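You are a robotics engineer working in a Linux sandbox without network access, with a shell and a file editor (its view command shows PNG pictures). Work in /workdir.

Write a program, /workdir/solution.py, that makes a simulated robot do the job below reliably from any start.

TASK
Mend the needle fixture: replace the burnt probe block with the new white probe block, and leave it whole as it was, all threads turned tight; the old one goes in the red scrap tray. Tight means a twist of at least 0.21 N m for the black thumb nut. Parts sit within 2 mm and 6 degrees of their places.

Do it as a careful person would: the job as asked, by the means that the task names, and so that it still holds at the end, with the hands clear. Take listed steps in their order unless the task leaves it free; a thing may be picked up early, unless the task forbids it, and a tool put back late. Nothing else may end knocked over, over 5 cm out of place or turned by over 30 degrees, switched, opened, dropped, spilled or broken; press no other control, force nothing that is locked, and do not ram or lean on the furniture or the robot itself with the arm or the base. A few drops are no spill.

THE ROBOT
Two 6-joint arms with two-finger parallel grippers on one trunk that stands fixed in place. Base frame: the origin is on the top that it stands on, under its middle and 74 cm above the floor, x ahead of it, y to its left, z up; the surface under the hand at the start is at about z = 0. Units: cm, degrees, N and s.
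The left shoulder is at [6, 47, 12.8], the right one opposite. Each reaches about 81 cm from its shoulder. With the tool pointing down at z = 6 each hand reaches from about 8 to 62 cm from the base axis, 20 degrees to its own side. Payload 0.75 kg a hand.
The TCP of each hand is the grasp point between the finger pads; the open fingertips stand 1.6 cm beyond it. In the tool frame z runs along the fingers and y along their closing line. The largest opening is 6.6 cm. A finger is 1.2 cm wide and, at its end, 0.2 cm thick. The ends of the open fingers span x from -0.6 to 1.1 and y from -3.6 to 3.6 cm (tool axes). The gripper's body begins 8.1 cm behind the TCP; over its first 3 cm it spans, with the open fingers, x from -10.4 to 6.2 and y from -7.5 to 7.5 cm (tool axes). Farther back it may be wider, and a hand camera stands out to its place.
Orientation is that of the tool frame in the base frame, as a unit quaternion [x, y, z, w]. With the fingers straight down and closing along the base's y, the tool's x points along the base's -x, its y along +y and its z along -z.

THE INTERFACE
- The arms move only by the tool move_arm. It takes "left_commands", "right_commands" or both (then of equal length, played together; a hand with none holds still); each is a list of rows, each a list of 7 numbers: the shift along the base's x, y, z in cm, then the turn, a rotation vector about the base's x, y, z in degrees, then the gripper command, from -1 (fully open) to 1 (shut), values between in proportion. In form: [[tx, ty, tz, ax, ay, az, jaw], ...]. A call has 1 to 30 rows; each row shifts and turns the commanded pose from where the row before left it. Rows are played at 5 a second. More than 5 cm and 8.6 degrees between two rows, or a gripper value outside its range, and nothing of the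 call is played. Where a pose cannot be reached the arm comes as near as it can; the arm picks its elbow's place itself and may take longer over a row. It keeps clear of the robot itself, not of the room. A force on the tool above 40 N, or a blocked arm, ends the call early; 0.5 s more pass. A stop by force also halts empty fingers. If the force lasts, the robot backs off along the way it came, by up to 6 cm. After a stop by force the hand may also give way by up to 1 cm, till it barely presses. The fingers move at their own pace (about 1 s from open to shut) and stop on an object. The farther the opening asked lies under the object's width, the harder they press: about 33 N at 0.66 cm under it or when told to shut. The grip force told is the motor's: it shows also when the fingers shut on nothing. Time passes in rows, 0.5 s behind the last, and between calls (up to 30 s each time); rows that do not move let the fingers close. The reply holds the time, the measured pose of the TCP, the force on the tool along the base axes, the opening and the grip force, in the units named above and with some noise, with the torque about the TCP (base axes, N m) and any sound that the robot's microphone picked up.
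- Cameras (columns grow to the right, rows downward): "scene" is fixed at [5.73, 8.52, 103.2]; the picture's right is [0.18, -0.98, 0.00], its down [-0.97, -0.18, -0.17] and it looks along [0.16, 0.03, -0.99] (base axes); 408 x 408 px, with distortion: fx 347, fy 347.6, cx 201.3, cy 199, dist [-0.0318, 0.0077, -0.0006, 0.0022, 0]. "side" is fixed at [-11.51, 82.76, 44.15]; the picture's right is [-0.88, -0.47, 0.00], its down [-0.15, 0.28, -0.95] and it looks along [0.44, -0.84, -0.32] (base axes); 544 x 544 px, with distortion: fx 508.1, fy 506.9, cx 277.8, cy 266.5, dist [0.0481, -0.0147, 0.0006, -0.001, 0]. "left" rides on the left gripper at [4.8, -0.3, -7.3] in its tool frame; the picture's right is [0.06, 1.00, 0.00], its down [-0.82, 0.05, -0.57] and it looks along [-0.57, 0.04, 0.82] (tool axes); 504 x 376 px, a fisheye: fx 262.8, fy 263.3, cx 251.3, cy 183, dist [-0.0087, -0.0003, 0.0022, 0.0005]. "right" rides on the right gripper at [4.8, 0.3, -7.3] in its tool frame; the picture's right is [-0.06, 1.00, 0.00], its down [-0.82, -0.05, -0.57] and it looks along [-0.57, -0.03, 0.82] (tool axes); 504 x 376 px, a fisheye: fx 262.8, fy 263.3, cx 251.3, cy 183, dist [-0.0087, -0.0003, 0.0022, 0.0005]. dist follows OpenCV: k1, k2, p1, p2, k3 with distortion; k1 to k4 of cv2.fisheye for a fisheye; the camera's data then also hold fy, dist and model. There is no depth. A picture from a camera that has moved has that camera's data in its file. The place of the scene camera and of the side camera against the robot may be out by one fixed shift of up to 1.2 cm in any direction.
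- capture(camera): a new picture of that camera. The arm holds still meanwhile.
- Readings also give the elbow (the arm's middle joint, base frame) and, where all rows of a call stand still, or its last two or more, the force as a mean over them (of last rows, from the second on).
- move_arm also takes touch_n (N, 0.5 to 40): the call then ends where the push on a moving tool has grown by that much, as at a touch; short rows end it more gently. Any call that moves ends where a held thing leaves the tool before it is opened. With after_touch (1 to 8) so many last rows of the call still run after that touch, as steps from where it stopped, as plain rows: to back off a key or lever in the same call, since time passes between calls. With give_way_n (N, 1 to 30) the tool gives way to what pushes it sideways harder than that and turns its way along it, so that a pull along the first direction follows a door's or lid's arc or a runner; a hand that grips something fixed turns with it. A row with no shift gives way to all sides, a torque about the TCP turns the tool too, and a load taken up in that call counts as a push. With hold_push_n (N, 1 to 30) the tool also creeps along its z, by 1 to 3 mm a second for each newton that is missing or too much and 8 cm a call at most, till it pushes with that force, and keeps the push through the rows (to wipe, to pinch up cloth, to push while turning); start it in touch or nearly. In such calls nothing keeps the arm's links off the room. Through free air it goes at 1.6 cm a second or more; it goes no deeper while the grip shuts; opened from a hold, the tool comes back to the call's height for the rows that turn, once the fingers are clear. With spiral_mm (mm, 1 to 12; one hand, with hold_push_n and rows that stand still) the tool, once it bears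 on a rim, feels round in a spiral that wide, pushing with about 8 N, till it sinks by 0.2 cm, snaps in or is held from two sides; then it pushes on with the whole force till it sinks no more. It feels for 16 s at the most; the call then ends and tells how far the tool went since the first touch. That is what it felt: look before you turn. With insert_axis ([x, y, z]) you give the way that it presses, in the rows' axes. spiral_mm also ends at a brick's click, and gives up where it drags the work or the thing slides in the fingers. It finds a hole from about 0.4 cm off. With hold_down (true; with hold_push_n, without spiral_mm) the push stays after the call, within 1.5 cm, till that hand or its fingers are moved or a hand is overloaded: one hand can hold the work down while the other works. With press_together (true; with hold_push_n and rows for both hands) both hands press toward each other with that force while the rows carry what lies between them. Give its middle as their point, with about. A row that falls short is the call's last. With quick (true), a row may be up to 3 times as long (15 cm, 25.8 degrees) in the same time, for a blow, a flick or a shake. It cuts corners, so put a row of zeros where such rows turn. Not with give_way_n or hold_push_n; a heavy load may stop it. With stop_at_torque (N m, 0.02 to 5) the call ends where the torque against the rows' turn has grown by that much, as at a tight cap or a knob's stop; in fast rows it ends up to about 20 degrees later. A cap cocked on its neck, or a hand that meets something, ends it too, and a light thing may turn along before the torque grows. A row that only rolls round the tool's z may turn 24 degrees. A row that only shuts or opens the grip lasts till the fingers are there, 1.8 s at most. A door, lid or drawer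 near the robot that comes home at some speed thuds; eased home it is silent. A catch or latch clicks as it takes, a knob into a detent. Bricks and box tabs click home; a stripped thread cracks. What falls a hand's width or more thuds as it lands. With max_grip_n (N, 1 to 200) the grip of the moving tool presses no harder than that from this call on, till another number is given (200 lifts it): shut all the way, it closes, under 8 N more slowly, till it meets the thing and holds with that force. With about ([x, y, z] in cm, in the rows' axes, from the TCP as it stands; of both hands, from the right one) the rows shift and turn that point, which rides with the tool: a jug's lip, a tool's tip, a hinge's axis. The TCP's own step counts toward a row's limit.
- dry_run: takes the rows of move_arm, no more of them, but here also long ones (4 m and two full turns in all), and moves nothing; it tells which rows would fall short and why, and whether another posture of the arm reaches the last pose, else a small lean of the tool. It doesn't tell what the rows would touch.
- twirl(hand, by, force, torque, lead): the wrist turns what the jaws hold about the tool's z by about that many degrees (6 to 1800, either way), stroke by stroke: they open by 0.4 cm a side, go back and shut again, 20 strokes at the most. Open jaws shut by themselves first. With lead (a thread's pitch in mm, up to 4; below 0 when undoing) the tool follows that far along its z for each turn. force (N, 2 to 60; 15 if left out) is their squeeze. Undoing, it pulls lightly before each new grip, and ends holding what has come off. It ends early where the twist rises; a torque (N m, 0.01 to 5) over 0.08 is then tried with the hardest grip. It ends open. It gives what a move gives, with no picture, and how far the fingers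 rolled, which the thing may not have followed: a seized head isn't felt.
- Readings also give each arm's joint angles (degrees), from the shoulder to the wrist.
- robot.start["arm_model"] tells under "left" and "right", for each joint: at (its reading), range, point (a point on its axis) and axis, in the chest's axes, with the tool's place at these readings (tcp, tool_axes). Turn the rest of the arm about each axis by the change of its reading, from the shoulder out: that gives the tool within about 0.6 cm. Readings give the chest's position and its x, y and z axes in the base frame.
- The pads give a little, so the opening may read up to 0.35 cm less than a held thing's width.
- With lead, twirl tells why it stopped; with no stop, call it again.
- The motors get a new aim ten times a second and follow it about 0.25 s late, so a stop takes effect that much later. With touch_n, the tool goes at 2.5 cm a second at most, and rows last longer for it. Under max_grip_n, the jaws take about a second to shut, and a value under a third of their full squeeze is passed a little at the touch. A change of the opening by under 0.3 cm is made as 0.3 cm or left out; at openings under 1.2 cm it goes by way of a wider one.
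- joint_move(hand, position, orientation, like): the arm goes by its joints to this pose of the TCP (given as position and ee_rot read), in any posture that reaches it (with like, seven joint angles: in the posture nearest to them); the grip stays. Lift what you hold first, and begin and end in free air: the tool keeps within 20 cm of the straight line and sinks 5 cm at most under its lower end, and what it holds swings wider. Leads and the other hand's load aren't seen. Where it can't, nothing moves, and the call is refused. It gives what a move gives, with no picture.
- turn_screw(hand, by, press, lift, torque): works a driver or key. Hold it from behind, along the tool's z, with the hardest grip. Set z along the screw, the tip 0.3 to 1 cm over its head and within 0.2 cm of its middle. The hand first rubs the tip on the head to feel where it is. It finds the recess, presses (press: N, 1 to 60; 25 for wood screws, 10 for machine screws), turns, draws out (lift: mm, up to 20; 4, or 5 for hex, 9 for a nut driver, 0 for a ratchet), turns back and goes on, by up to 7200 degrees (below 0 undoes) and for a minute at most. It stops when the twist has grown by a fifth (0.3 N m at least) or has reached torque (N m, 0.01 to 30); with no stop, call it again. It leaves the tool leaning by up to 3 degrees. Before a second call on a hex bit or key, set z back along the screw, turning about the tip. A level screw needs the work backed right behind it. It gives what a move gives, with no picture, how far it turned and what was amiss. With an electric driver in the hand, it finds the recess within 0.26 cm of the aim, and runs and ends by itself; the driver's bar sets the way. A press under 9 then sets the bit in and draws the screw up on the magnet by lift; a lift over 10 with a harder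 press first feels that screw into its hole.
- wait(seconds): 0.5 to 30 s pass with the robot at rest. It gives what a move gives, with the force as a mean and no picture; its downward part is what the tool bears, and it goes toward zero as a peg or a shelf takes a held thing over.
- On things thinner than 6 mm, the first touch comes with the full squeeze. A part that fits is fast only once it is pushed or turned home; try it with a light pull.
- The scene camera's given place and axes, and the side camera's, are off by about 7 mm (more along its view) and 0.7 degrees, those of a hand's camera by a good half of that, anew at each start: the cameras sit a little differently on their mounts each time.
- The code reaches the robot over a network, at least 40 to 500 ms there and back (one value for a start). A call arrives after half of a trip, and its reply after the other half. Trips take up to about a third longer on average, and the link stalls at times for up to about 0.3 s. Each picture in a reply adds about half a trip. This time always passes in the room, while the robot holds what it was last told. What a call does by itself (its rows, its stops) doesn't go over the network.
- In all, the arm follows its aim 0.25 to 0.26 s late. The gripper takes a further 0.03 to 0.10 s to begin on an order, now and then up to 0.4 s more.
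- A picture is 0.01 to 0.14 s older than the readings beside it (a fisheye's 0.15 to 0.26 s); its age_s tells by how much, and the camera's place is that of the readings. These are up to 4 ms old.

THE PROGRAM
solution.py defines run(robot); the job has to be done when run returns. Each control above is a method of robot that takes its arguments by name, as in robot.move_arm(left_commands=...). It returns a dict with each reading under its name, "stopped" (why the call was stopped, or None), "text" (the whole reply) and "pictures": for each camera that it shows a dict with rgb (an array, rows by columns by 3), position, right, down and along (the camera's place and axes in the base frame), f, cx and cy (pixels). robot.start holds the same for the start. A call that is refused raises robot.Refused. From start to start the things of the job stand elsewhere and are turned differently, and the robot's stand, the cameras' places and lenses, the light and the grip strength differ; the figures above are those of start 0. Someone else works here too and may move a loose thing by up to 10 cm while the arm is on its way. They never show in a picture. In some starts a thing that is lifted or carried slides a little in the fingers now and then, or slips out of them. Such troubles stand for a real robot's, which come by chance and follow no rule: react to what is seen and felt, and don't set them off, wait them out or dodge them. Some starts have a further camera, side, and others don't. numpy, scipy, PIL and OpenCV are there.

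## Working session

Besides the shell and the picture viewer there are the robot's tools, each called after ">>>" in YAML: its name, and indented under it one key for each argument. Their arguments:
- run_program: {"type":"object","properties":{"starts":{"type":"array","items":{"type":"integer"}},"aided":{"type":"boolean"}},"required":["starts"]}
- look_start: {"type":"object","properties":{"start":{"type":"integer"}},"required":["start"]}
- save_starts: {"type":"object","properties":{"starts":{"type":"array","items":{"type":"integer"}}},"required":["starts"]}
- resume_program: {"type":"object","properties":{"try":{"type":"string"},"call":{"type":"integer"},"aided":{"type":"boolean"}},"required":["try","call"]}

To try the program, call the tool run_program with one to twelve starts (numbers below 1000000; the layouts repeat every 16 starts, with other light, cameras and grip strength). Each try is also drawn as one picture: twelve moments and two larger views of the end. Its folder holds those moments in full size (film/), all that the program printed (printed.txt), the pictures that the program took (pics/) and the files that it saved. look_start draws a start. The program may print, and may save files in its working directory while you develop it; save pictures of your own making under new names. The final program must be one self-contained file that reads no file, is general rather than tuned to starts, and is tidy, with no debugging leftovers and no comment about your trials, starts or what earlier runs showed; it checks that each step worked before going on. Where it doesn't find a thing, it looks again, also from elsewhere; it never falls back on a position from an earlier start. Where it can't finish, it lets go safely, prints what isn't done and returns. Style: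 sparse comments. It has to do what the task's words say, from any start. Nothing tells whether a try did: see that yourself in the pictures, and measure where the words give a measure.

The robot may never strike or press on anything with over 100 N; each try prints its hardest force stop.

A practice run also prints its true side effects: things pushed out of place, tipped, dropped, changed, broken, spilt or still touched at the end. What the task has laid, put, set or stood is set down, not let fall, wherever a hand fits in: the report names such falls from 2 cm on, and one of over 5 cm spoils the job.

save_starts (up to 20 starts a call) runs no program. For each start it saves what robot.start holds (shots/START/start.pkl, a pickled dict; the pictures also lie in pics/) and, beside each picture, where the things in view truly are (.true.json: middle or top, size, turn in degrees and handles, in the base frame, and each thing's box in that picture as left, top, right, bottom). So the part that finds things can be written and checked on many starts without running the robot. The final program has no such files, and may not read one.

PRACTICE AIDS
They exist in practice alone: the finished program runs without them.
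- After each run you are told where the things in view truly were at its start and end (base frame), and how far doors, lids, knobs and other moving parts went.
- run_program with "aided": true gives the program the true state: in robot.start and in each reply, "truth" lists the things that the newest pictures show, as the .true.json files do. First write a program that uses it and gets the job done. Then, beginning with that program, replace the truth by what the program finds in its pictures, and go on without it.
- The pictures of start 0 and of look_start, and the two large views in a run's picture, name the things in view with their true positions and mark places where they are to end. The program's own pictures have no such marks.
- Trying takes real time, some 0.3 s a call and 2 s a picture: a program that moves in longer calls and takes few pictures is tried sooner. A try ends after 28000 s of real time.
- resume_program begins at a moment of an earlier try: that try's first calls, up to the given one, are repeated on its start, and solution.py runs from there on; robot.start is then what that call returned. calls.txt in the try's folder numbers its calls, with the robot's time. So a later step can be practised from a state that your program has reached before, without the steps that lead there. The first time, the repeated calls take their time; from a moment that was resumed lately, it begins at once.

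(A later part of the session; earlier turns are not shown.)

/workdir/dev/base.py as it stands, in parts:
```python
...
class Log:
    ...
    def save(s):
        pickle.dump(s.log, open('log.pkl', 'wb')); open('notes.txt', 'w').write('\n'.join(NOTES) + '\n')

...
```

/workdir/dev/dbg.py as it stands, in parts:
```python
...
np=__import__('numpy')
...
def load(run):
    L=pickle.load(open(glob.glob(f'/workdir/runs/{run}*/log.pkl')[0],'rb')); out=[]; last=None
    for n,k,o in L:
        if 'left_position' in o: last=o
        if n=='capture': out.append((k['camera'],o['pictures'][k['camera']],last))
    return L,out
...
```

```bash
cd /workdir && cat dev/vis.py dev/parts.py dev/find.py
```

```text
class View:
    """A picture with its lens."""

    def __init__(self, pic):
        self.rgb = np.asarray(pic['rgb'], np.float32)
        self.soft = cv2.GaussianBlur(self.rgb, (0, 0), 0.6)
        self.f = np.array([pic['f'], pic.get('fy', pic['f'])])
        self.c = np.array([pic['cx'], pic['cy']])
        self.k = np.r_[pic.get('dist', []), np.zeros(5)]
        self.fisheye = pic.get('model') == 'fisheye'
        axes = np.array([pic['right'], pic['down'], pic['along']]).T
        self.given = pose_of(Rot.from_matrix(axes).as_matrix(), pic['position'])
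        self.size = np.array(self.rgb.shape[1::-1])

    def project(self, P):
        xy, z, k = P[..., :2], P[..., 2], self.k
        if self.fisheye:
            r = np.maximum(np.linalg.norm(xy, axis=-1), 1e-9)
            a = np.arctan2(r, z)
            s = a * a
            uv = xy * (a * (1 + s * (k[0] + s * (k[1] + s * (k[2] + s * k[3])))) / r)[..., None]
        else:
            x, y = np.moveaxis(np.clip(xy / np.maximum(z, 1e-3)[..., None], -1.5, 1.5), -1, 0)
            s = x * x + y * y
            g = 1 + s * (k[0] + s * (k[1] + s * k[4]))
            uv = np.stack([x * g + 2 * k[2] * x * y + k[3] * (s + 2 * x * x),
                           y * g + 2 * k[3] * x * y + k[2] * (s + 2 * y * y)], -1)
        return uv * self.f + self.c

    def inside(self, uv, margin=3):
        ok = np.all((uv > margin) & (uv < self.size - 1 - margin), -1)
        if self.fisheye:
            ok &= np.linalg.norm(uv - self.c, axis=-1) < 1.0 * self.f[0]
        return ok

    def sample(self, uv, image=None):
        image = self.soft if image is None else image
        m = uv.reshape(-1, uv.shape[-2], 2).astype(np.float32)
        out = cv2.remap(image, m, None, cv2.INTER_CUBIC, borderMode=cv2.BORDER_REPLICATE)
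        return out.reshape(uv.shape[:-1] + image.shape[2:])


# the way the colour changes on stepping onto a face; ANY takes every step
STEPS = np.array([[0, 0, 0], [-1, 2, -1], [1, 1, -2], [-1, 0, 1], [-1, -1, -1], [1, 1, 1], [2, -1, -1]], float)
STEPS[1:] /= np.linalg.norm(STEPS[1:], axis=1)[:, None]
ANY, GREEN, YELLOW, BLUE, DARK, LIGHT, RED = range(7)
X, Y, Z = np.eye(3)


class Shape:
    """Points on the edges of a part, and the boxes that hide what lies behind it."""

    def __init__(self):
        self.rows, self.boxes = [], []

    def points(self, P, T, inward, face, kind, hidden=None, weight=1.0):
        """`face` must look at the camera and `hidden` away from it for the edge to count."""
        n = len(P)
        cols = [P, T, inward, face, np.zeros(3) if hidden is None else hidden, [kind], [weight]]
        self.rows.append(np.hstack([np.broadcast_to(c, (n, np.shape(c)[-1])) for c in cols]))

    def line(self, a, b, inward, face, kind, hidden=None, weight=1.0, pitch=0.3, trim=0.15):
        a, b = np.array(a, float), np.array(b, float)
        length = np.linalg.norm(b - a)
        s = np.linspace(trim, length - trim, max(2, int(round(length / pitch))))
        self.points(a + s[:, None] * (b - a) / length, (b - a) / length, inward, face, kind, hidden, weight)

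    def frame(self, x, y, z, half_x, half_y, kind, hole=False, crease=None, **more):
        for n, t, h, w in ((X, Y, half_x, half_y), (Y, X, half_y, half_x)):
            for s in (-1, 1):
                mid = np.array([x, y, z]) + s * h * n
                out = -s * n if hole else s * n
                ends = mid - w * t, mid + w * t
                if crease is None:
                    self.line(*ends, -out, Z, kind, **more)
                else:
                    self.line(*ends, -out, Z, kind, hidden=out, **more)
                    self.line(*ends, -out, out - 0.15 * Z, crease, **dict(more, weight=0.5))

    def belt(self, x, y, z, half_x, half_y, inward, kind, slant=0.0, **more):
        for n, t, h, w in ((X, Y, half_x, half_y), (Y, X, half_y, half_x)):
            for s in (-1, 1):
                mid = np.array([x, y, z]) + s * h * n
                self.line(mid - w * t, mid + w * t, inward, s * n - slant * Z, kind, **more)

    def uprights(self, x, y, z0, z1, half_x, half_y, kind, **more):
        for sx in (-1, 1):
            for sy in (-1, 1):
                ends = [[x + sx * half_x, y + sy * half_y, z] for z in (z0, z1)]
                self.line(*ends, -sy * Y, sx * X, kind, hidden=sy * Y, **more)
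                self.line(*ends, -sx * X, sy * Y, kind, hidden=sx * X, **more)

    def ring(self, x, y, z, radius, kind, side=0, count=32, weight=1.0):
        """A level circle: side 1 counts where the wall is seen, -1 where it isn't."""
        a = np.arange(count) * 2 * np.pi / count
        out = np.c_[np.cos(a), np.sin(a), 0 * a]
        self.points([x, y, z] + radius * out, np.cross(Z, out), Z if side > 0 else -out,
                    out if side > 0 else Z, kind, out if side < 0 else None, weight)

    def box(self, x, y, z0, z1, half_x, half_y):
        self.boxes.append((np.array([x - half_x, y - half_y, z0]), np.array([x + half_x, y + half_y, z1])))

    def table(self):
        return np.vstack(self.rows)


def shaded(P, eye, boxes, pad=-0.03):
    """Which points have one of the boxes between them and the eye."""
    out = np.zeros(len(P), bool)
    d = eye - P
    d = np.where(np.abs(d) < 1e-9, 1e-9, d)
    for lo, hi in boxes:
        a, b = (lo - pad - P) / d, (hi + pad - P) / d
        near, far = np.minimum(a, b).max(1), np.maximum(a, b).min(1)
        out |= (far > np.maximum(near, 0)) & (near < 1)
    return out


def seen_edges(view, shape, T, mask=None, others=()):
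    """The edge points in sight with the part at T (camera frame): rows, pixels and inward normals."""
    E = shape.table()
    eye = inv(T)[:3, 3]
    ray = eye - E[:, :3]
    ray /= np.linalg.norm(ray, axis=1)[:, None]
    front = (ray * E[:, 9:12]).sum(1)
    E = E[(front >= 0) & ((ray * E[:, 12:15]).sum(1) <= 0)]
    E = E[~shaded(E[:, :3], eye, shape.boxes)]
    for other, pose in others:
        E = E[~shaded(apply(inv(pose) @ T, E[:, :3]), inv(pose)[:3, 3], other.boxes, 0.12)]
    uv = view.project(apply(T, E[:, :3]))
    ok = view.inside(uv)
    if mask is not None:
        at = np.clip(np.round(uv).astype(int), 0, view.size - 1)
        ok &= mask[at[:, 1], at[:, 0]] == 0
    E, uv = E[ok], uv[ok]
    t = view.project(apply(T, E[:, :3] + 0.01 * E[:, 3:6])) - uv
    n = np.c_[-t[:, 1], t[:, 0]] / np.maximum(np.linalg.norm(t, axis=1), 1e-9)[:, None]
    side = ((view.project(apply(T, E[:, :3] + 0.01 * E[:, 6:9])) - uv) * n).sum(1)
    return E, uv, n * np.where(side < 0, -1, 1)[:, None]


def find_steps(view, E, uv, n, reach):
    """Offset along the normal and strength of the likeliest colour step at each edge point."""
    s = np.arange(-reach - 1, reach + 1.01, 0.5)
    t = np.c_[n[:, 1], -n[:, 0]]
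    line = uv[:, None] + s[None, :, None] * n[:, None]
    profile = sum(view.sample(line + k * t[:, None]) for k in (-1.2, 0, 1.2)) / 3
    slope, s = profile[:, 2:] - profile[:, :-2], s[1:-1]
    kind = E[:, 15].astype(int)
    size = np.linalg.norm(slope, axis=2)
    signed = np.einsum('nsc,nc->ns', slope, STEPS[kind])
    g = np.where(kind[:, None] == ANY, size, signed)
    peak = (g[:, 1:-1] >= g[:, :-2]) & (g[:, 1:-1] > g[:, 2:])
    score = peak * np.sqrt(np.maximum(g[:, 1:-1], 0)) * np.exp(-0.5 * (s[1:-1] / reach) ** 2)
    i, r = score.argmax(1) + 1, np.arange(len(E))
    strength = np.where(score.max(1) > 0, g[r, i], 0)
    j = np.clip(i[:, None] + np.arange(-2, 3), 1, len(s) - 2)
    j = j[r, size[r[:, None], j].argmax(1)]
    crest = (size[r, j] >= size[r, j - 1]) & (size[r, j] >= size[r, j + 1])
    a, b, c = (np.where(crest, size[r, j + k], g[r, i + k]) for k in (-1, 0, 1))
    part = np.clip(0.5 * (a - c) / np.minimum(a - 2 * b + c, -1e-6), -0.5, 0.5)
    return s[np.where(crest, j, i)] + 0.5 * part, strength


def nudge(d, pivot):
    R = rot(d[3:])
    return pose_of(R, d[:3] + pivot - R @ pivot)


def edge_slopes(view, T, P, n, pivot):
    """How far the points move along their normals as the part shifts and turns about the pivot."""
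    Q = apply(T, P)
    uv = view.project(Q)
    g = np.stack([((view.project(Q + 1e-3 * a) - uv) * n).sum(1) for a in T[:3, :3].T], 1) / 1e-3
    return np.c_[g, np.cross(P - pivot, g)]


def fit(view, shape, T0, sigma, mask=None, others=(), reaches=(8, 5, 3, 2, 2), pivot=(0, 0, 0), start=None):
    """Pose of a part in the camera frame, from its edges; sigma says how far it may lie from T0."""
    pivot, prior = np.array(pivot, float), np.diag(1 / np.square(sigma))
    T = T0 if start is None else start
    share, count, H = 0, 0, prior
    for reach in reaches:
        E, uv, n = seen_edges(view, shape, T, mask, others)
        if len(E) < 8:
            return Fit(T, 0, 0, prior)
        offset, strength = find_steps(view, E, uv, n, reach)
        goal = uv + offset[:, None] * n
        trust = E[:, 16] * np.clip((strength - 2) / 6, 0, 1)
        for scale in np.maximum(0.5, reach * np.array([0.6, 0.4, 0.25, 0.2])):
            miss = ((goal - view.project(apply(T, E[:, :3]))) * n).sum(1)
            w = trust / (1 + (miss / scale) ** 2) ** 2 / (2 * scale) ** 2
            J = edge_slopes(view, T, E[:, :3], n, pivot)
            D = inv(T0) @ T
            off = np.r_[apply(D, pivot) - pivot, rotvec(D[:3, :3])]
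            H = J.T @ (w[:, None] * J) + prior
            T = T @ nudge(np.linalg.solve(H, J.T @ (w * miss) - prior @ off), pivot)
        good = (np.abs(miss) < 1) & (strength > 3)
        share, count = E[good, 16].sum() / E[:, 16].sum(), int(good.sum())
    return Fit(T, share, count, H)


class Fit:
    def __init__(self, pose, share, count, info):
        self.pose, self.share, self.count = pose, share, count
        self.spread = np.sqrt(np.diag(np.linalg.inv(info)))


def best_shifts(view, shape, T, mask=None, others=(), reach=30, keep=3):
    """Poses like T, moved across the view to where the part's edges meet colour steps."""
    E, uv, n = seen_edges(view, shape, T, mask, others)
    if len(E) < 8:
        return [T]
    blur = cv2.GaussianBlur(view.rgb, (0, 0), 2.0)
    gx, gy = (cv2.Sobel(blur, cv2.CV_32F, *d) / 8 for d in ((1, 0), (0, 1)))
    E, uv, n = (a[::max(1, len(E) // 200)] for a in (E, uv, n))
    Q = apply(T, E[:, :3])
    depth = np.median(np.linalg.norm(Q, axis=1))
    steps = np.arange(-reach, reach + 1, 2.0) * depth / view.f[0]
    shifts = np.stack(np.meshgrid(steps, steps, [0], indexing='ij'), -1).reshape(-1, 3) @ T[:3, :3].T
    at = view.project(Q[None] + shifts[:, None])
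    slope = view.sample(at, gx) * n[:, :1] + view.sample(at, gy) * n[:, 1:]
    kind = E[:, 15].astype(int)
    g = np.where(kind == ANY, 0.3 * np.linalg.norm(slope, axis=2), (slope * STEPS[kind]).sum(2))
    score = (np.tanh(g / 4) * view.inside(at)).sum(1).reshape(len(steps), -1).astype(np.float32)
    tops = np.flatnonzero(score == cv2.dilate(score, np.ones((5, 5))))
    tops = tops[np.argsort(-score.ravel()[tops])][:keep]
    return [pose_of(T[:3, :3], T[:3, 3] + shifts[i]) for i in tops]


def locate(view, shape, T0, sigma, mask=None, others=(), reach=30, pivot=(0, 0, 0)):
    starts = best_shifts(view, shape, T0, mask, others, reach)
    fits = [fit(view, shape, T0, sigma, mask, others, pivot=pivot, start=s) for s in starts + [T0]]
    return max(fits, key=lambda f: f.count * f.share)
FINGER = np.array([[0.598, -0.007, 1.662], [-0.305, -0.006, 1.614], [-0.162, 0.011, 1.510],
                   [-2.433, 0.643, -4.751], [0.879, 0.247, 1.585], [1.778, 2.191, -2.902]])
STUD_X, STUD_TOP = 8.8, 7.0
BASE_TOP, POCKET_FLOOR = 3.0, 1.8
PLATE_HEIGHT, BLOCK_HEIGHT, NUT_HEIGHT, NUT_RADIUS, BORE = 2.6, 2.7, 1.5, 1.46, 0.425
NUT_SEAT = BASE_TOP + PLATE_HEIGHT


def finger_shape(width):
    s = Shape()
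    for k in (-1, 1):
        W = (FINGER + [0, width / 2, 0]) * [1, k, 1]
        s.line(W[0], W[1], k * Y, np.zeros(3), DARK, pitch=0.08, trim=0.12)
        s.line(W[2], W[3], k * Y, np.zeros(3), DARK, pitch=0.15)
        s.line(W[4], W[5], -X, np.zeros(3), DARK, pitch=0.12)
    return s


def finger_mask(view, T, width):
    mask = np.zeros(view.rgb.shape[:2], np.uint8)
    outline = np.vstack([FINGER[[0, 1, 3]], [[-3.3, 0.9, -7], [-1, 8, -7], [2.5, 9, -5], [2.3, 2.4, -3.4]], FINGER[[5, 4]]])
    for k in (-1, 1):
        pts = (outline + [0, width / 2, 0]) * [1, k, 1]
        P = np.vstack([np.linspace(a, b, 12) for a, b in zip(pts, np.roll(pts, -1, 0))])
        cv2.fillPoly(mask, [np.round(view.project(apply(T, P))).astype(np.int32)], 1)
    return cv2.dilate(mask, np.ones((7, 7), np.uint8))


def add_plate(s, z, bores=(-1, 1)):
    top, under = z + PLATE_HEIGHT, z + 1.7
    s.frame(0, 0, top, 10, 2.7, GREEN, crease=ANY)
    s.uprights(0, 0, z, top, 10, 2.7, GREEN)
    for x in (-5, 0, 5):
        s.frame(x, 0, top, 1.54, 0.99, LIGHT, hole=True)
    for k in bores:
        s.ring(k * STUD_X, 0, top, BORE, DARK, count=16)
    for k in (-1, 1):
        s.line([k * 10, -2.7, z], [k * 10, 2.7, z], Z, k * X, GREEN)
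        s.line([-7.6, k * 2.7, under], [7.6, k * 2.7, under], Z, k * Y, GREEN)
        for j in (-1, 1):
            s.line([j * 7.6, k * 2.7, z], [j * 10, k * 2.7, z], Z, k * Y, GREEN)
        s.box(k * STUD_X, 0, z, top, 1.2, 2.7)
    s.box(0, 0, under, top, 10, 2.7)
    return s


def nut_shape():
    s = Shape()
    s.ring(0, 0, NUT_HEIGHT, NUT_RADIUS, DARK, -1, count=48)
    s.ring(0, 0, 0.54, NUT_RADIUS, DARK, 1, count=48)
    s.ring(0, 0, NUT_HEIGHT, BORE, DARK, count=20)
    s.box(0, 0, 0.55, NUT_HEIGHT, 1.0, 1.0)
    return s


def block_shape():
    s = Shape()
    s.frame(0, 0, BLOCK_HEIGHT, 1.8, 1.3, ANY, crease=ANY, pitch=0.15)
    s.uprights(0, 0, 0, BLOCK_HEIGHT, 1.8, 1.3, ANY, pitch=0.2)
    s.belt(0, 0, 0, 1.8, 1.3, Z, ANY, pitch=0.15)
    s.box(0, 0, 0, BLOCK_HEIGHT, 1.8, 1.3)
    s.box(0, 0, BLOCK_HEIGHT, 4.1, 1.4, 0.75)
    return s


def tray_shape():
    s = Shape()
    for n, t, h, w in ((X, Y, 6.5, 5), (Y, X, 5, 6.5)):
        for out in (-n, n):
            rim, foot, wall = h * out + 2.8 * Z, (h - 0.2) * out, out - 0.07 * Z
            s.line(rim - w * t, rim + w * t, -out, Z, RED, hidden=wall, trim=1)
            s.line(foot - w * t, foot + w * t, Z, wall, RED, trim=1.2)
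    return s


def fixture_shape(plate, loose=False):
    """The fixture with or without its plate; a loose plate only hides things."""
    s = Shape()
    s.frame(0, 0, BASE_TOP, 11, 5.2, ANY)
    s.belt(0, 0, POCKET_FLOOR, 11, 5.2, -Z, BLUE, 0.1)
    s.belt(0, 0, 0, 11, 5.2, Z, BLUE, 0.1, weight=0.3)
    s.frame(0, -4.18, BASE_TOP, 4.57, 0.53, YELLOW)
    s.box(0, 0, 0, BASE_TOP, 11, 5.2)
    for k in (-1, 1):
        for j in (-1, 1):
            s.ring(k * 9.98, j * 4.29, 3.28, 0.12, DARK, count=8)
        if plate:
            s.box(k * STUD_X, 0, NUT_SEAT + 0.3, 8.0, 1.3, 1.3)
        else:
            s.frame(k * 5, 0, 4.49, 1.8, 1.3, YELLOW if k > 0 else BLUE, crease=ANY)
            s.box(k * 5, 0, BASE_TOP, 4.49, 1.8, 1.3)
            s.box(k * 5, 0, 4.5, 5.9, 1.3, 0.75)
            s.box(k * STUD_X, 0, BASE_TOP, STUD_TOP, 0.3, 0.3)
    if not plate:
        s.box(0, 0, BASE_TOP, 4.5, 1.8, 1.3)
        s.box(0, 0, 4.5, 5.9, 1.3, 0.75)
    elif loose:
        s.box(0, 0, BASE_TOP, NUT_SEAT, 10.15, 2.85)
    else:
        add_plate(s, BASE_TOP, ())
    return s
CELL = 0.25


def chart(view, eye, centre, half, z, mask=None):
    """The plane at height z seen from above: log colour against the table's, where it is in sight, and the points."""
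    steps = np.arange(-half, half + CELL / 2, CELL)
    P = np.stack(np.meshgrid(centre[0] + steps, centre[1] + steps, [z], indexing='xy'), -1)[:, :, 0]
    Q = apply(inv(eye), P)
    uv = view.project(Q)
    seen = view.inside(uv, 1) & (Q[..., 2] > 1)
    log = np.log(view.soft + 12)
    grey = (np.ptp(log, axis=2) < 0.4) & (log[..., 1] > 4.2)
    if mask is not None:
        seen &= view.sample(uv, mask) == 0
    return view.sample(uv, log) - np.median(log[grey] if grey.any() else log[0], axis=0), seen, P


def ramp(x, low, high):
    return np.clip((x - low) / (high - low), 0, 1)


def green(c):
    return ramp(np.minimum(c[..., 1] - c[..., 0], c[..., 1] - c[..., 2]), 0.03, 0.1)


def red(c):
    return ramp(c[..., 0] - c[..., 1], 0.5, 0.9)


def yellow(c):
    return ramp(c[..., :2].min(-1) - c[..., 2], 0.4, 0.9)


def blue(c):
    return ramp(c[..., 2] - c[..., 0], 0.4, 0.9)


def cream(c):
    return ramp(c[..., :2].min(-1) - c[..., 2], 0.03, 0.2) * ramp(c[..., 1], -0.7, -0.4) * (1 - red(c))


def brown(c):
    return ramp(-c[..., 1], 0.2, 0.6) * (1 - red(c))


def black(c):
    return ramp(-c.max(-1), 0.2, 0.7)


def unlike_table(c):
    return np.maximum(ramp(np.abs(c.mean(-1) + 0.08), 0.25, 0.6), ramp(np.ptp(c, axis=-1), 0.1, 0.25))


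def stencil(boxes, yaw, reach):
    """Mean over the first box, less the ones that follow; a box is x, y and its half sizes."""
    steps = np.arange(-round(reach / CELL), round(reach / CELL) + 1) * CELL
    P = np.stack(np.meshgrid(steps, steps), -1) @ rot([0, 0, yaw])[:2, :2]
    inside = [np.all(np.abs(P - b[:2]) <= b[2:], -1) for b in np.array(boxes, float)]
    k = (inside[0] & ~np.any(inside[1:], 0)).astype(np.float32)
    return k / k.sum()


def search(view, eye, pattern, centre, radius, mask=None, keep=3):
    """Likely poses of a thing on the table, best first, each with its score."""
    height, reach, yaws, terms = pattern
    c, seen, P = chart(view, eye, centre, radius + reach, height, mask)
    maps = [np.where(seen, tint(c), 0.2).astype(np.float32) for gain, tint, _ in terms]
    scores = np.array([sum(gain * cv2.filter2D(m, -1, stencil(boxes, yaw, reach)) for m, (gain, _, boxes) in zip(maps, terms))
                       for yaw in yaws])
    best = scores.max(0).astype(np.float32)
    best[np.linalg.norm(P[..., :2] - centre[:2], axis=-1) > radius] = -1
    tops = np.argwhere((best == cv2.dilate(best, np.ones((15, 15)))) & (best > 0.25))
    tops = sorted(map(tuple, tops), key=lambda i: -best[i])[:keep]
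    return [(flat(*P[i][:2], 0, yaws[scores[(slice(None),) + i].argmax()]), best[i]) for i in tops]


class BareTable:
    """Where a picture shows the bare table top."""

    def __init__(self, view, eye):
        c, seen, P = chart(view, eye, (25, 0), 50, 0)
        c = cv2.GaussianBlur(c, (0, 0), 1.5)
        slope = np.hypot(*(np.abs(np.gradient(c, CELL, axis=a)).max(-1) for a in (0, 1)))
        plain = seen & (slope < 0.13) & (np.abs(c.mean(-1) + 0.15) < 0.4) & (np.ptp(c, axis=-1) < 0.15)
        plain = cv2.morphologyEx(plain.astype(np.uint8), cv2.MORPH_OPEN, cv2.getStructuringElement(cv2.MORPH_ELLIPSE, (11, 11)))
        labels = cv2.connectedComponents(plain)[1]
        self.bare = (labels > 0) & (np.bincount(labels.ravel())[labels] * CELL ** 2 > 300)
        self.corner = P[0, 0, :2]

    def at(self, points):
        i = np.clip(np.round((points[..., :2] - self.corner) / CELL).astype(int), 0, len(self.bare) - 1)
        return self.bare[i[..., 1], i[..., 0]]

    def block(self, p, radius):
        rows, columns = np.indices(self.bare.shape) * CELL
        self.bare &= np.hypot(self.corner[0] + columns - p[0], self.corner[1] + rows - p[1]) > radius

    def around(self, p, radius):
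        a = turns(360, 10)
        return self.at(p[:2] + radius * np.c_[np.cos(a), np.sin(a)]).mean()


def turns(span, step):
    return np.radians(np.arange(0, span, step))


WINDOWS = [(x, 0, 1.6, 1.1) for x in (-5, 0, 5)]
PLATE_TERMS = [(1, green, [(0, 0, 10, 2.7)] + WINDOWS), (-0.5, green, [(0, 0, 12, 4.7), (0, 0, 10.3, 3)])]
SHUT_PATTERN = 5.3, 13, turns(360, 4), PLATE_TERMS + [(0.5, yellow, [(0, -4.8, 5, 2)])]
OPEN_PATTERN = 4.0, 9, turns(360, 6), [(0.5, blue, [(-5, 0, 1.8, 1.3)]), (0.5, yellow, [(5, 0, 1.8, 1.3)]),
                                       (0.8, yellow, [(0, -4.2, 4.6, 1.2)])]
PLATE_PATTERN = 2.6, 13, turns(180, 4), PLATE_TERMS
TRAY_PATTERN = 2.4, 10.5, turns(180, 6), [(1, red, [(0, 0, 6.5, 5)]), (-0.5, red, [(0, 0, 8, 6.5), (0, 0, 6.5, 5)])]
AROUND = [(0, 0, 4.5, 4.5), (0, 0, 3, 3)]
WHITE_PATTERN = 2.7, 5, [0], [(1, cream, [(0, 0, 1.3, 1.3)]), (-1, cream, AROUND), (-0.4, unlike_table, AROUND)]
BURNT_PATTERN = 2.4, 5, [0], [(1, brown, [(0, 0, 1.4, 1.4)]), (-0.7, unlike_table, AROUND)]
NUT_PATTERN = 1.4, 4, [0], [(1, black, [(0, 0, 1.1, 1.1)]), (-0.7, unlike_table, [(0, 0, 3, 3), (0, 0, 2, 2)])]
```

```bash
cd /workdir && cat tmp/v2.py; python3 tmp/v2.py 023_start78 0 236 243; grep -n -B6 -A10 SNAG runs/023_start78/notes.txt | cut -c1-220; python3 - <<'E'
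import pickle, numpy as np
np.set_printoptions(precision=2, suppress=True, linewidth=200)
L=pickle.load(open('/workdir/runs/023_start78/log.pkl','rb'))
for i in range(238,243):
    n,k,o=L[i]
    print(i,n)
    for kk,v in k.items():
        print(kk); print(np.array(v))
    print(o['text'][:900])
E
```

```text
import sys
exec(open('/workdir/dev/dbg.py').read())
L,c=load(sys.argv[1]); first=int(sys.argv[2])
for j in range(int(sys.argv[3]),int(sys.argv[4])+1):
    n,k,o=L[j-first]
    if n=='move_arm':
        h='left' if 'left_commands' in k else 'right'; rows=np.array(k[h+'_commands'])
        print(j,len(rows),rows[:,:6].sum(0),{a:b for a,b in k.items() if 'comm' not in a},o[h+'_position'],o[h+'_joint angles'],o[h+'_contact_force'],o[h+'_ft_torque'],o[h+'_width'],(o['stopped'] or '')[:60], [l for l in o['text'].split('\n') if 'sound' in l or 'heard' in l])
236 4 [ 0.17  0.04 -0.78  0.31 -0.06 -0.36] {} [10.4, -16.78, 4.13] [82.9, 2.5, 0.0, 125.4, -2.2, 53.3, 108.2] [-0.1, -0.1, 1.9] [-0.1, 0.02, 0.02] 2.48  []
237 5 [-0.01 -0.04 -0.94  0.    0.03  0.03] {} [10.42, -16.71, 3.57] [82.9, 3.0, 0.0, 126.0, -2.2, 51.6, 108.3] [-0.4, -1.1, 13.7] [-0.17, 0.27, 0.01] 2.48  []
238 2 [0. 0. 0. 0. 0. 0.] {} [10.47, -16.85, 3.16] [82.7, 3.4, 0.0, 126.5, -2.2, 50.9, 108.2] [0.5, 0.6, 1.8] [-0.13, 0.0, -0.03] 3.98  []
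239 5 [ 0.13  0.44  5.35  2.43 -0.35 -0.39] {} [10.55, -16.87, 7.39] [82.6, -1.9, 0.0, 123.3, -2.1, 58.9, 108.1] [-0.2, -0.2, -3.2] [0.11, -0.05, 0.0] 3.98  []
240 15 [ 17.75 -27.     8.86  -3.47   2.22  35.23] {} [18.03, -27.68, 11.6] [59.5, -19.7, 0.0, 132.3, -1.6, 68.7, 68.8] [-0.9, -2.5, -0.6] [-0.12, 0.07, 0.01] 3.98 stopped in row 8 (right hand): the arm was blocked; the comm []
242 3 [ 0.36  0.5   0.43  2.57 -0.58 -0.27] {} [18.26, -27.3, 11.6] [58.7, -19.8, 0.0, 132.3, -0.8, 67.5, 68.0] [0.4, 1.4, -0.8] [-0.11, 0.05, 0.0] 3.98  []
243 9 [  9.89 -16.13   4.41  -2.39   2.33  19.66] {} [28.1, -42.81, 16.24] [11.2, -23.1, 0.0, 125.7, -0.5, 78.8, 0.8] [-2.9, 0.2, -2.6] [0.05, -0.14, -0.01] 3.98  []
151-[234 411] held 61 0.88 [ 0.01 -0.   -0.09 -0.26  0.93  0.04]
152-[234 411] tray 95 1.00 [ 10.54 -15.99  -0.16  65.2    0.06] [0.02 0.02]
153-[236 415] sink 0 0.95 [-0.08 -0.19  0.91 -0.33  0.08 -0.11] [-0.1 -0.1  1.9]
154-[237 417] sink 0 0.00 [-0.05 -0.12  0.36  0.26  0.05 -0.24] [-0.4 -1.1 13.7]
155-MARK 6 call 239
156-[239 420] ===== fit the white block
157:[240 423] SNAG stopped in row 8 (right hand): the arm was blocked; the commanded pose is now the measured one
158-      truth needl[28.9, 15.3, 3.5]-131/0 white[23.7, -6.3, 2.1]-147/0 green[28.5, 36.9, 1.3]-161/0 black[17.2, 25.1, 0.8]-58/0 black[11.1, 18.0, 0.8]171/0 burnt[10.2, -16.7, 2.5]159/0
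159-[246 433] loose white block 0 116 1.00 [23.65 -6.32 -0.09 32.09  0.17]
160-[250 438] loose white block 0 109 0.96 [23.64 -6.26 -0.08 31.75  0.56]
161-[252 440] loose white block 0 111 0.96 [23.68 -6.26 -0.05 32.26  0.16]
162-[255 443] held 67 0.91 [ 0.1  -0.01 -0.04 -0.    0.   -0.01]
163-[257 447] tipped 0.65 0.80
164-[257 447] held 63 0.80 [ 0.22 -0.02  0.16  0.03  1.72 -0.34]
165-[257 447] see 157 0.93 [ 0.05  0.01 -0.   -0.04  0.29  0.  ] [  28.44   15.58   -0.   -130.51    0.28] [0.02 0.01 0.02]
166-[260 450] held 67 0.85 [ 0.19 -0.02  0.06  0.03  1.72 -0.32]
167-[260 450] see 148 0.96 [-0.02 -0.01 -0.01 -0.    0.32  0.08] [  28.45   15.58    0.01 -130.57    0.31] [0.02 0.01 0.02]
238 move_arm
right_commands
[[ 0.    0.    0.    0.    0.    0.   -0.21]
 [ 0.    0.    0.    0.    0.    0.   -0.21]]
time_s: 418.1
left_position: [28.97, 43.55, 17.53]
left_ee_rot: [0.092, 0.995, 0.026, 0.017]
left_contact_force: [0.0, 0.3, -0.1]
left_mean force: [-0.6, -0.2, 0.05]
left_ft_torque: [0.02, -0.03, 0.02]
left_width: 3.98
left_gripper_force: 0.0
left_joint angles: [11.2, -24.3, 0.0, 124.1, -3.2, 78.7, 1.2]
left_elbow: [-0.81, 48.31, 42.59]
right_position: [10.47, -16.85, 3.16]
right_ee_rot: [0.209, 0.978, -0.006, 0.016]
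right_contact_force: [0.5, 0.6, 1.8]
right_mean force: [-0.2, 0.44, 4.32]
right_ft_torque: [-0.13, 0.0, -0.03]
right_width: 3.98
right_gripper_force: 0.0
right_joint angles: [82.7, 3.4, 0.0, 126.5, -2.2, 50.9, 108.2]
right_elbow: [7.01, -39.32, 42.39]
right joints allow a turn about the tool's z of: [60.0, -280.0]
chest position: [0.0, 0.01, 12.79]
chest axes: [[1.0, 0.0, 0.0], [0.0, 1.0, 0.0], [0.0, 0.0, 1.0]]
239 move_arm
right_commands
[[ 0.06  0.13  1.65  1.23 -0.11 -0.29 -0.21]
 [ 0.06  0.33  1.71  1.2  -0.19 -0.04 -0.21]
 [ 0.01 -0.01  1.   -0.   -0.02 -0.03 -0.21]
 [ 0.01 -0.01  1.   -0.   -0.02 -0.03 -0.21]
 [ 0.    0.    0.    0.    0.    0.   -0.21]]
time_s: 419.8
left_position: [28.97, 43.55, 17.53]
left_ee_rot: [0.092, 0.995, 0.026, 0.017]
left_contact_force: [-0.7, -0.5, 0.1]
left_ft_torque: [0.01, -0.01, 0.0]
left_width: 3.98
left_gripper_force: 0.1
left_joint angles: [11.2, -24.3, 0.0, 124.1, -3.2, 78.7, 1.2]
left_elbow: [-0.81, 48.31, 42.59]
right_position: [10.55, -16.87, 7.39]
right_ee_rot: [0.211, 0.977, -0.001, 0.017]
right_contact_force: [-0.2, -0.2, -3.2]
right_ft_torque: [0.11, -0.05, 0.0]
right_width: 3.98
right_gripper_force: 0.1
right_joint angles: [82.6, -1.9, 0.0, 123.3, -2.1, 58.9, 108.1]
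right_elbow: [6.6, -42.1, 43.02]
right joints allow a turn about the tool's z of: [60.0, -280.0]
chest position: [0.0, 0.01, 12.79]
chest axes: [[1.0, 0.0, 0.0], [0.0, 1.0, 0.0], [0.0, 0.0, 1.0]]
240 move_arm
right_commands
[[ 1.21 -2.15  0.58 -0.34  0.05  2.53 -0.21]
 [ 1.17 -2.13  0.49 -0.53  0.16  2.57 -0.21]
 [ 1.25 -1.89  0.67 -0.16 -0.    2.51 -0.21]
 [ 1.25 -1.89  0.67 -0.17  0.    2.51 -0.21]
 [ 1.25 -1.89  0.67 -0.18  0.01  2.5  -0.21]
 [ 1.25 -1.89  0.67 -0.19  0.03  2.5  -0.21]
 [ 1.24 -1.89  0.68 -0.19  0.04  2.5  -0.21]
 [ 1.52 -1.6   1.08  0.37 -0.49  2.5  -0.21]
 [ 1.26 -1.94  0.68 -0.29  0.    2.5  -0.21]
 [ 1.25 -1.94  0.68 -0.3   0.03  2.5  -0.21]
 [ 1.25 -1.94  0.69 -0.3   0.06  2.51 -0.21]
 [ 1.32 -1.9  -0.05 -0.97  1.93  2.51 -0.21]
 [ 1.26 -1.93  0.67 -0.    0.21  2.51 -0.21]
 [ 1.27 -2.02  0.66 -0.24  0.17  2.57 -0.21]
 [ 0.    0.    0.    0.    0.    0.   -0.21]]
time_s: 422.9
left_position: [28.97, 43.55, 17.53]
left_ee_rot: [0.092, 0.995, 0.026, 0.017]
left_contact_force: [-1.6, 0.0, -0.7]
left_ft_torque: [-0.03, -0.1, -0.03]
left_width: 3.98
left_gripper_force: 0.2
left_joint angles: [11.2, -24.3, 0.0, 124.1, -3.2, 78.7, 1.2]
left_elbow: [-0.81, 48.31, 42.59]
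right_position: [18.03, -27.68, 11.6]
right_ee_rot: [0.077, 0.997, -0.015, 0.008]
right_contact_force: [-0.9, -2.5, -0.6]
right_ft_torque: [-0.12, 0.07, 0.01]
right_width: 3.98
right_gripper_force: 0.1
right_joint angles: [59.5, -19.7, 0.0, 132.3, -1.6, 68.7, 68.8]
right_elbow: [3.7, -50.92, 43.09]
right joints allow a turn about the tool's z of: [100.0, -240.0]
the right upper arm leant on something, up to 30 N
chest position: [0.0, 0.01, 12.79]
chest axes: [[1.0, 0.0, 0.0], [0.0, 1.0, 0.0], [0.0, 0.0, 1.0]]
stops so far: 1
stopped in row 8 (right hand): the arm was blocked; the commande
241 capture
camera
right
taken
242 move_arm
right_commands
[[ 0.31  0.44 -0.07  1.79 -0.47 -0.24 -0.21]
 [ 0.05  0.06  0.5   0.78 -0.11 -0.03 -0.21]
 [ 0.    0.    0.    0.    0.    0.   -0.21]]
time_s: 424.4
left_position: [28.97, 43.55, 17.53]
left_ee_rot: [0.092, 0.995, 0.026, 0.017]
left_contact_force: [-0.6, 0.1, -1.1]
left_ft_torque: [0.0, -0.1, 0.0]
left_width: 3.98
left_gripper_force: 0.1
left_joint angles: [11.2, -24.2, 0.0, 124.1, -3.2, 78.7, 1.2]
left_elbow: [-0.81, 48.31, 42.59]
right_position: [18.26, -27.3, 11.6]
right_ee_rot: [0.079, 0.997, -0.002, 0.006]
right_contact_force: [0.4, 1.4, -0.8]
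right_ft_torque: [-0.11, 0.05, 0.0]
right_width: 3.98
right_gripper_force: 0.0
right_joint angles: [58.7, -19.8, 0.0, 132.3, -0.8, 67.5, 68.0]
right_elbow: [3.6, -50.89, 43.09]
right joints allow a turn about the tool's z of: [100.0, -240.0]
chest position: [0.0, 0.01, 12.79]
chest axes: [[1.0, 0.0, 0.0], [0.0, 1.0, 0.0], [0.0, 0.0, 1.0]]
stops so far: 1
```

View /workdir/runs/023_start78/film.png

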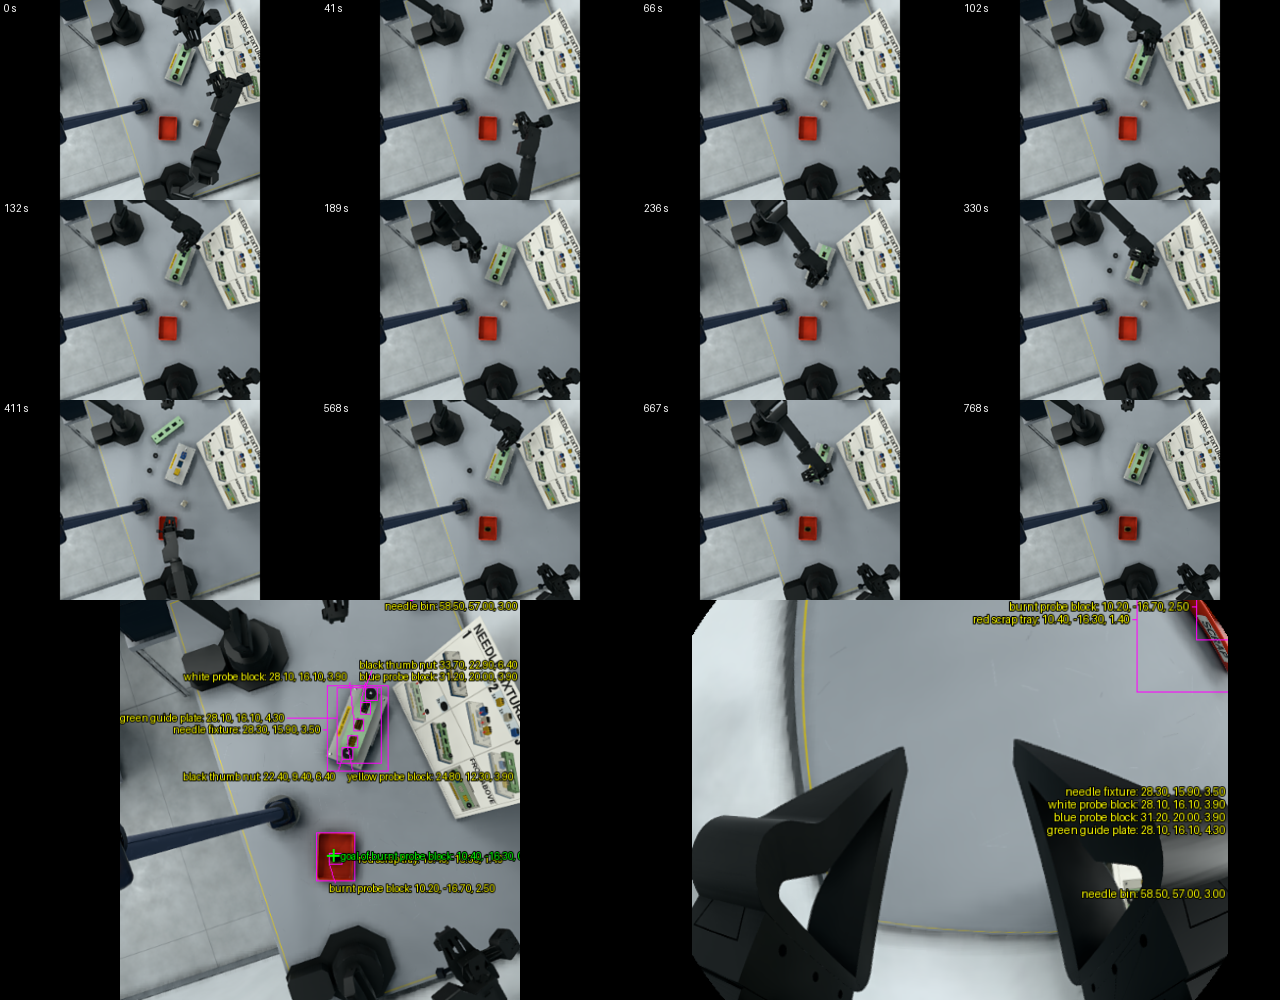

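```bash
cd /workdir && cat > tmp/lean.py <<'E'
import pickle, glob, numpy as np, sys, re, collections
np.set_printoptions(precision=2, suppress=True, linewidth=200)
J=[]; odd=collections.Counter()
for f in sorted(glob.glob('/workdir/runs/%s*/log.pkl'%sys.argv[1])):
    try: L=pickle.load(open(f,'rb'))
    except Exception as e: print(f,e); continue
    for i,(n,k,o) in enumerate(L):
        t=o.get('text','')
        for l in t.split('\n'):
            if not re.match(r'(left|right|chest|time_s|stops so far|taken)',l): odd[re.sub(r'[\d.]+','#',l)[:110]]+=1
            if 'lean' in l or 'blocked' in l: print(f.split('/')[3],i,l,o['left_joint angles'],o['right_joint angles'])
        if n=='move_arm':
            h='left' if 'left_commands' in k else 'right'
            J.append([h=='left',*o[h+'_joint angles'],int(f.split('/')[3].split('start')[1]),i])
J=np.array(J,float)
print(J.min(0),J.max(0))
print(J[np.argsort(-J[:,4])[:25]])
for k,v in odd.most_common(): print(v,k)
print(L[0][2]['arm_model']['right'])
E
python3 tmp/lean.py 02; cat runs/023_start78/printed.txt; ls runs/023_start78 runs/023_start78/film; du -sh runs; df -h /workdir | tail -1
```

```text
021_start14 218 the right upper arm leant on something, up to 30 N [12.0, -26.1, 0.0, 124.4, -3.8, 78.6, 2.3] [10.3, -23.9, 0.0, 125.0, -0.9, 79.8, -0.6]
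022_start62 219 the right upper arm leant on something, up to 32 N [11.7, -26.8, 0.0, 125.1, -3.5, 78.7, 1.8] [10.3, -23.7, 0.0, 124.4, -1.0, 80.7, 0.1]
023_start78 240 the right upper arm leant on something, up to 30 N [11.2, -24.3, 0.0, 124.1, -3.2, 78.7, 1.2] [59.5, -19.7, 0.0, 132.3, -1.6, 68.7, 68.8]
023_start78 240 stopped in row 8 (right hand): the arm was blocked; the commanded pose is now the measured one [11.2, -24.3, 0.0, 124.1, -3.2, 78.7, 1.2] [59.5, -19.7, 0.0, 132.3, -1.6, 68.7, 68.8]
023_start78 243 the right upper arm leant on something, up to 17 N [11.2, -24.2, 0.0, 124.0, -3.2, 78.7, 1.2] [11.2, -23.1, 0.0, 125.7, -0.5, 78.8, 0.8]
[   0.     7.2  -28.8    0.    22.   -10.7   42.4 -173.9    0.     1. ] [  1.   98.2  55.8   0.  148.1  10.7 105.8 165.2  80.  643. ]
[[   0.    72.6  -16.4    0.   148.1    0.5   48.3   70.    74.    21. ]
 [   0.    72.2  -15.8    0.   148.1    0.7   48.    69.4   10.    22. ]
 [   0.    72.2  -15.8    0.   148.     0.7   48.    69.4   10.    20. ]
 [   0.    72.6  -15.7    0.   147.9    0.5   48.1   69.9   74.    22. ]
 [   0.    72.6  -15.7    0.   147.9    0.6   48.    69.9   74.    24. ]
 [   0.    72.1  -19.9    0.   146.2    0.7   53.6   69.3   10.    23. ]
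 [   0.    72.2  -19.6    0.   145.8    0.9   53.6   69.3   74.    25. ]
 [   0.    72.9  -21.7    0.   145.3    0.2   56.1   70.6   10.    17. ]
 [   0.    72.8  -20.7    0.   145.     0.7   56.1   69.7   10.    18. ]
 [   0.    72.7  -21.     0.   144.7    0.7   56.7   69.8   74.    17. ]
 [   0.    72.8  -20.4    0.   144.6    0.5   56.6   70.    74.    18. ]
 [   0.    72.8  -20.4    0.   144.5    0.5   56.2   70.    74.    19. ]
 [   1.    64.2   -5.3    0.   140.8   -3.4   43.7  -66.2   62.   284. ]
 [   1.    81.    -5.6    0.   140.5   -0.9   46.8  -52.6    6.   271. ]
 [   1.    64.6   -4.5    0.   140.4   -3.3   43.1 -133.9   14.    89. ]
 [   1.    30.1   -7.9    0.   140.4   -0.7   48.7 -133.3    6.   168. ]
 [   1.    64.5   -5.1    0.   140.4   -3.7   44.1  -65.1   62.   285. ]
 [   1.    81.    -5.6    0.   140.4   -0.9   46.9  -52.6    6.   269. ]
 [   1.    30.1   -7.9    0.   140.4   -0.7   48.7 -133.3    6.   167. ]
 [   1.    65.    -5.2    0.   140.4   -3.7   43.8  -65.6   14.   280. ]
 [   1.    65.    -5.1    0.   140.4   -3.7   43.8  -65.6   14.   282. ]
 [   1.    64.7   -4.2    0.   140.3   -3.4   43.3 -134.2   78.    96. ]
 [   1.    77.4   -5.4    0.   140.3   -2.8   44.4  -41.5    0.   278. ]
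 [   1.    65.    -5.4    0.   140.3   -3.5   44.3 -134.3   62.    91. ]
 [   1.    64.8   -5.2    0.   140.3   -3.3   43.7  -65.3   78.   313. ]]
86 stopped in row # (left hand): the torque grew by the amount asked; the commanded pose is now the measured one
38 stopped in row # (right hand): the torque grew by the amount asked; the commanded pose is now the measured one
7 stopped in row # (left hand): the held thing left the tool; the commanded pose is now the measured one
4 the right upper arm leant on something, up to # N
1 stopped in row # (left hand): the force on the tool passed its limit at # N (the readings are from after the s
1 stopped in row # (right hand): the arm was blocked; the commanded pose is now the measured one
{'at': [0.04, -3.83, 0.0, 99.0, 0.06, 85.45, 0.12], 'range': [[-175.0, 175.0], [-104.0, 70.0], [0.0, 0.0], [2.0, 178.0], [-175.0, 175.0], [-105.0, 126.0], [-175.0, 175.0]], 'point': [[6.0, -47.0, -4.8], [6.0, -47.0, 0.0], [6.0, -47.0, 0.0], [9.94, -47.0, 30.33], [29.85, -46.98, 28.53], [39.81, -46.97, 27.63], [39.7, -46.96, 17.16]], 'axis': [[0.0, 0.0, 1.0], [-0.0008, 1.0, 0.0], [0.0, 0.0, 0.0], [-0.0008, 1.0, 0.0], [0.9959, 0.0008, -0.09], [-0.0007, 1.0, 0.001], [-0.0108, 0.001, -0.9999]], 'slides': [False, False, False, False, False, False, False], 'tcp': [39.61, -46.96, 7.66], 'tool_axes': [[-0.9999, 0.0022, 0.01], [0.0022, 1.0, 0.0009], [-0.01, 0.001, -1.0]]}
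stopped in row 8 (right hand): the arm was blocked; the commanded pose is now the measured one
nut tightened to 0.43 N m as read
nut tightened to 0.41 N m as read
ALL DONE
runs/023_start78:
calls.txt
film
film.png
log.pkl
mark_1.pkl
mark_10.pkl
mark_2.pkl
mark_3.pkl
mark_4.pkl
mark_5.pkl
mark_6.pkl
mark_7.pkl
mark_8.pkl
mark_9.pkl
notes.txt
pics
printed.txt
solution.py

runs/023_start78/film:
00_0s.png
01_41s.png
02_66s.png
03_102s.png
04_132s.png
05_189s.png
06_236s.png
07_330s.png
08_411s.png
09_568s.png
10_667s.png
11_768s.png
4.5G	runs
/dev/vda        252G  7.2G   74G   9% /
```

```bash
cd /workdir && ls shots/14/pics shots/30/pics shots/46/pics; python3 - <<'E'
from PIL import Image
import glob
fs=sorted(glob.glob('/workdir/shots/14/pics/*s*e.png')+glob.glob('/workdir/shots/30/pics/*side.png')+glob.glob('/workdir/shots/46/pics/*side.png'))
fs=[f for f in fs if 'scene' in f or 'side' in f]
print(fs)
ims=[Image.open(f).convert('RGB').resize((700,700),Image.LANCZOS) for f in fs[:4]]
W=Image.new('RGB',(1400,700*((len(ims)+1)//2)))
for i,m in enumerate(ims): W.paste(m,(700*(i%2),700*(i//2)))
W.save('/workdir/tmp/a.png')
E
python3 tmp/v2.py 021_start14 0 216 219; python3 tmp/v2.py 022_start62 0 217 220; cat shots/14/pics/*scene.true.json | head -c 3000
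```

```text
shots/14/pics:
000_left.json
000_left.png
000_left.true.json
000_right.json
000_right.png
000_right.true.json
000_scene.json
000_scene.png
000_scene.true.json
000_side.json
000_side.png
000_side.true.json

shots/30/pics:
000_left.json
000_left.png
000_left.true.json
000_right.json
000_right.png
000_right.true.json
000_scene.json
000_scene.png
000_scene.true.json
000_side.json
000_side.png
000_side.true.json

shots/46/pics:
000_left.json
000_left.png
000_left.true.json
000_right.json
000_right.png
000_right.true.json
000_scene.json
000_scene.png
000_scene.true.json
000_side.json
000_side.png
000_side.true.json
['/workdir/shots/14/pics/000_scene.png', '/workdir/shots/14/pics/000_side.png', '/workdir/shots/30/pics/000_side.png', '/workdir/shots/46/pics/000_side.png']
216 2 [0. 0. 0. 0. 0. 0.] {} [10.35, -16.69, 3.41] [82.2, 3.5, 0.0, 125.8, -0.7, 51.7, 107.2] [0.2, 0.5, 1.2] [-0.13, 0.04, 0.01] 3.98  []
217 5 [-0.02  0.4   5.3   1.9  -0.21 -0.12] {} [10.27, -16.69, 7.5] [82.4, -1.4, 0.0, 122.5, -0.8, 59.9, 107.5] [0.4, -0.4, -2.7] [0.14, -0.02, -0.01] 3.98  []
218 15 [ 18.11 -27.05   8.7   -2.74   0.99  35.51] {} [28.14, -43.3, 16.91] [10.3, -23.9, 0.0, 125.0, -0.9, 79.8, -0.6] [-3.2, -0.1, -1.8] [0.07, -0.07, -0.05] 3.98  []
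219 2 [0. 0. 0. 0. 0. 0.] {} [28.66, 43.49, 18.09] [12.0, -26.1, 0.0, 124.4, -3.7, 78.7, 2.3] [1.1, 0.0, -0.2] [-0.01, -0.09, 0.04] 4.68  []
217 2 [0. 0. 0. 0. 0. 0.] {} [10.39, -16.64, 3.05] [82.1, 3.9, 0.0, 126.1, -0.7, 50.8, 106.4] [-0.9, 0.7, 1.5] [-0.13, 0.03, -0.02] 3.97  []
218 5 [ 0.07  0.61  5.25  2.43 -0.13  0.08] {} [10.34, -16.56, 7.12] [82.1, -1.0, 0.0, 122.8, -0.5, 58.7, 106.3] [0.7, -0.2, -4.0] [0.13, -0.02, -0.01] 3.97  []
219 15 [ 18.   -27.32   9.11  -3.12   1.02  34.25] {} [28.09, -43.35, 17.14] [10.3, -23.7, 0.0, 124.4, -1.0, 80.7, 0.1] [-2.0, -0.4, -2.2] [0.07, -0.1, 0.0] 3.97  []
220 2 [0. 0. 0. 0. 0. 0.] {} [28.3, 43.58, 18.04] [11.7, -26.9, 0.0, 125.1, -3.4, 78.7, 1.8] [0.6, -1.0, -0.4] [-0.03, -0.07, 0.01] 4.68  []
{"time_s": 0.0, "things": [{"name": "needle fixture", "centre": [28.9, 15.3, 3.5], "size": [22.0, 11.1, 7.0], "yaw": -131.0, "tilt": 0, "foot_top_z": [0.0, 7.0], "box": [90, 159, 201, 244]}, {"name": "blue probe block", "centre": [31.9, 19.3, 3.9], "size": [3.6, 2.6, 4.1], "yaw": -131.0, "tilt": 0, "foot_top_z": [1.8, 5.9], "box": [118, 178, 132, 190]}, {"name": "white probe block", "centre": [26.5, -18.7, 2.1], "size": [3.6, 2.6, 4.1], "yaw": -132.0, "tilt": 0, "foot_top_z": [0.0, 4.1], "box": [286, 167, 307, 188]}, {"name": "yellow probe block", "centre": [25.4, 11.7, 3.9], "size": [3.6, 2.6, 4.1], "yaw": -131.0, "tilt": 0, "foot_top_z": [1.8, 5.9], "box": [157, 197, 173, 209]}, {"name": "green guide plate", "centre": [28.7, 15.5, 4.3], "size": [20.0, 5.4, 2.6], "yaw": -131.0, "tilt": 0, "foot_top_z": [3.0, 5.6], "box": [99, 164, 192, 227]}, {"name": "black thumb nut", "centre": [34.4, 22.2, 6.4], "size": [3.0, 3.0, 1.6], "yaw": -131.0, "tilt": 0, "foot_top_z": [5.6, 7.2], "box": [101, 167, 116, 181]}, {"name": "black thumb nut", "centre":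 [22.9, 8.8, 6.4], "size": [3.0, 3.0, 1.6], "yaw": -131.0, "tilt": 0, "foot_top_z": [5.6, 7.2], "box": [174, 201, 188, 216]}, {"name": "burnt probe block", "centre": [28.7, 15.5, 3.9], "size": [3.6, 2.6, 4.1], "yaw": -131.0, "tilt": 0, "foot_top_z": [1.8, 5.9], "box": [137, 187, 152, 200]}, {"name": "red scrap tray", "top": [10.3, -16.3, 0.4], "size": [12.0, 9.0], "yaw": 69.0}, {"name": "fixture leaflet", "centre": [53.6, 4.3, 13.3], "size": [42.0, 19.3, 26.5], "yaw": -84.0, "tilt": 0, "foot_top_z": [0.0, 26.5], "box": [56, -13, 265, 160]}, {"name": "red scrap tray", "centre": [10.3, -16.3, 1.4], "size": [13.0, 10.0, 2.8], "yaw": 69.0, "tilt": 0, "foot_top_z": [0.0, 2.8], "box": [277, 218, 342, 273]}, {"name": "needle bin", "centre": [58.5, 57.0, 3.0], "size": [15.0, 11.0, 6.0], "yaw": -90.0, "tilt": 0, "foot_top_z": [0.0, 6.0]}]}
```

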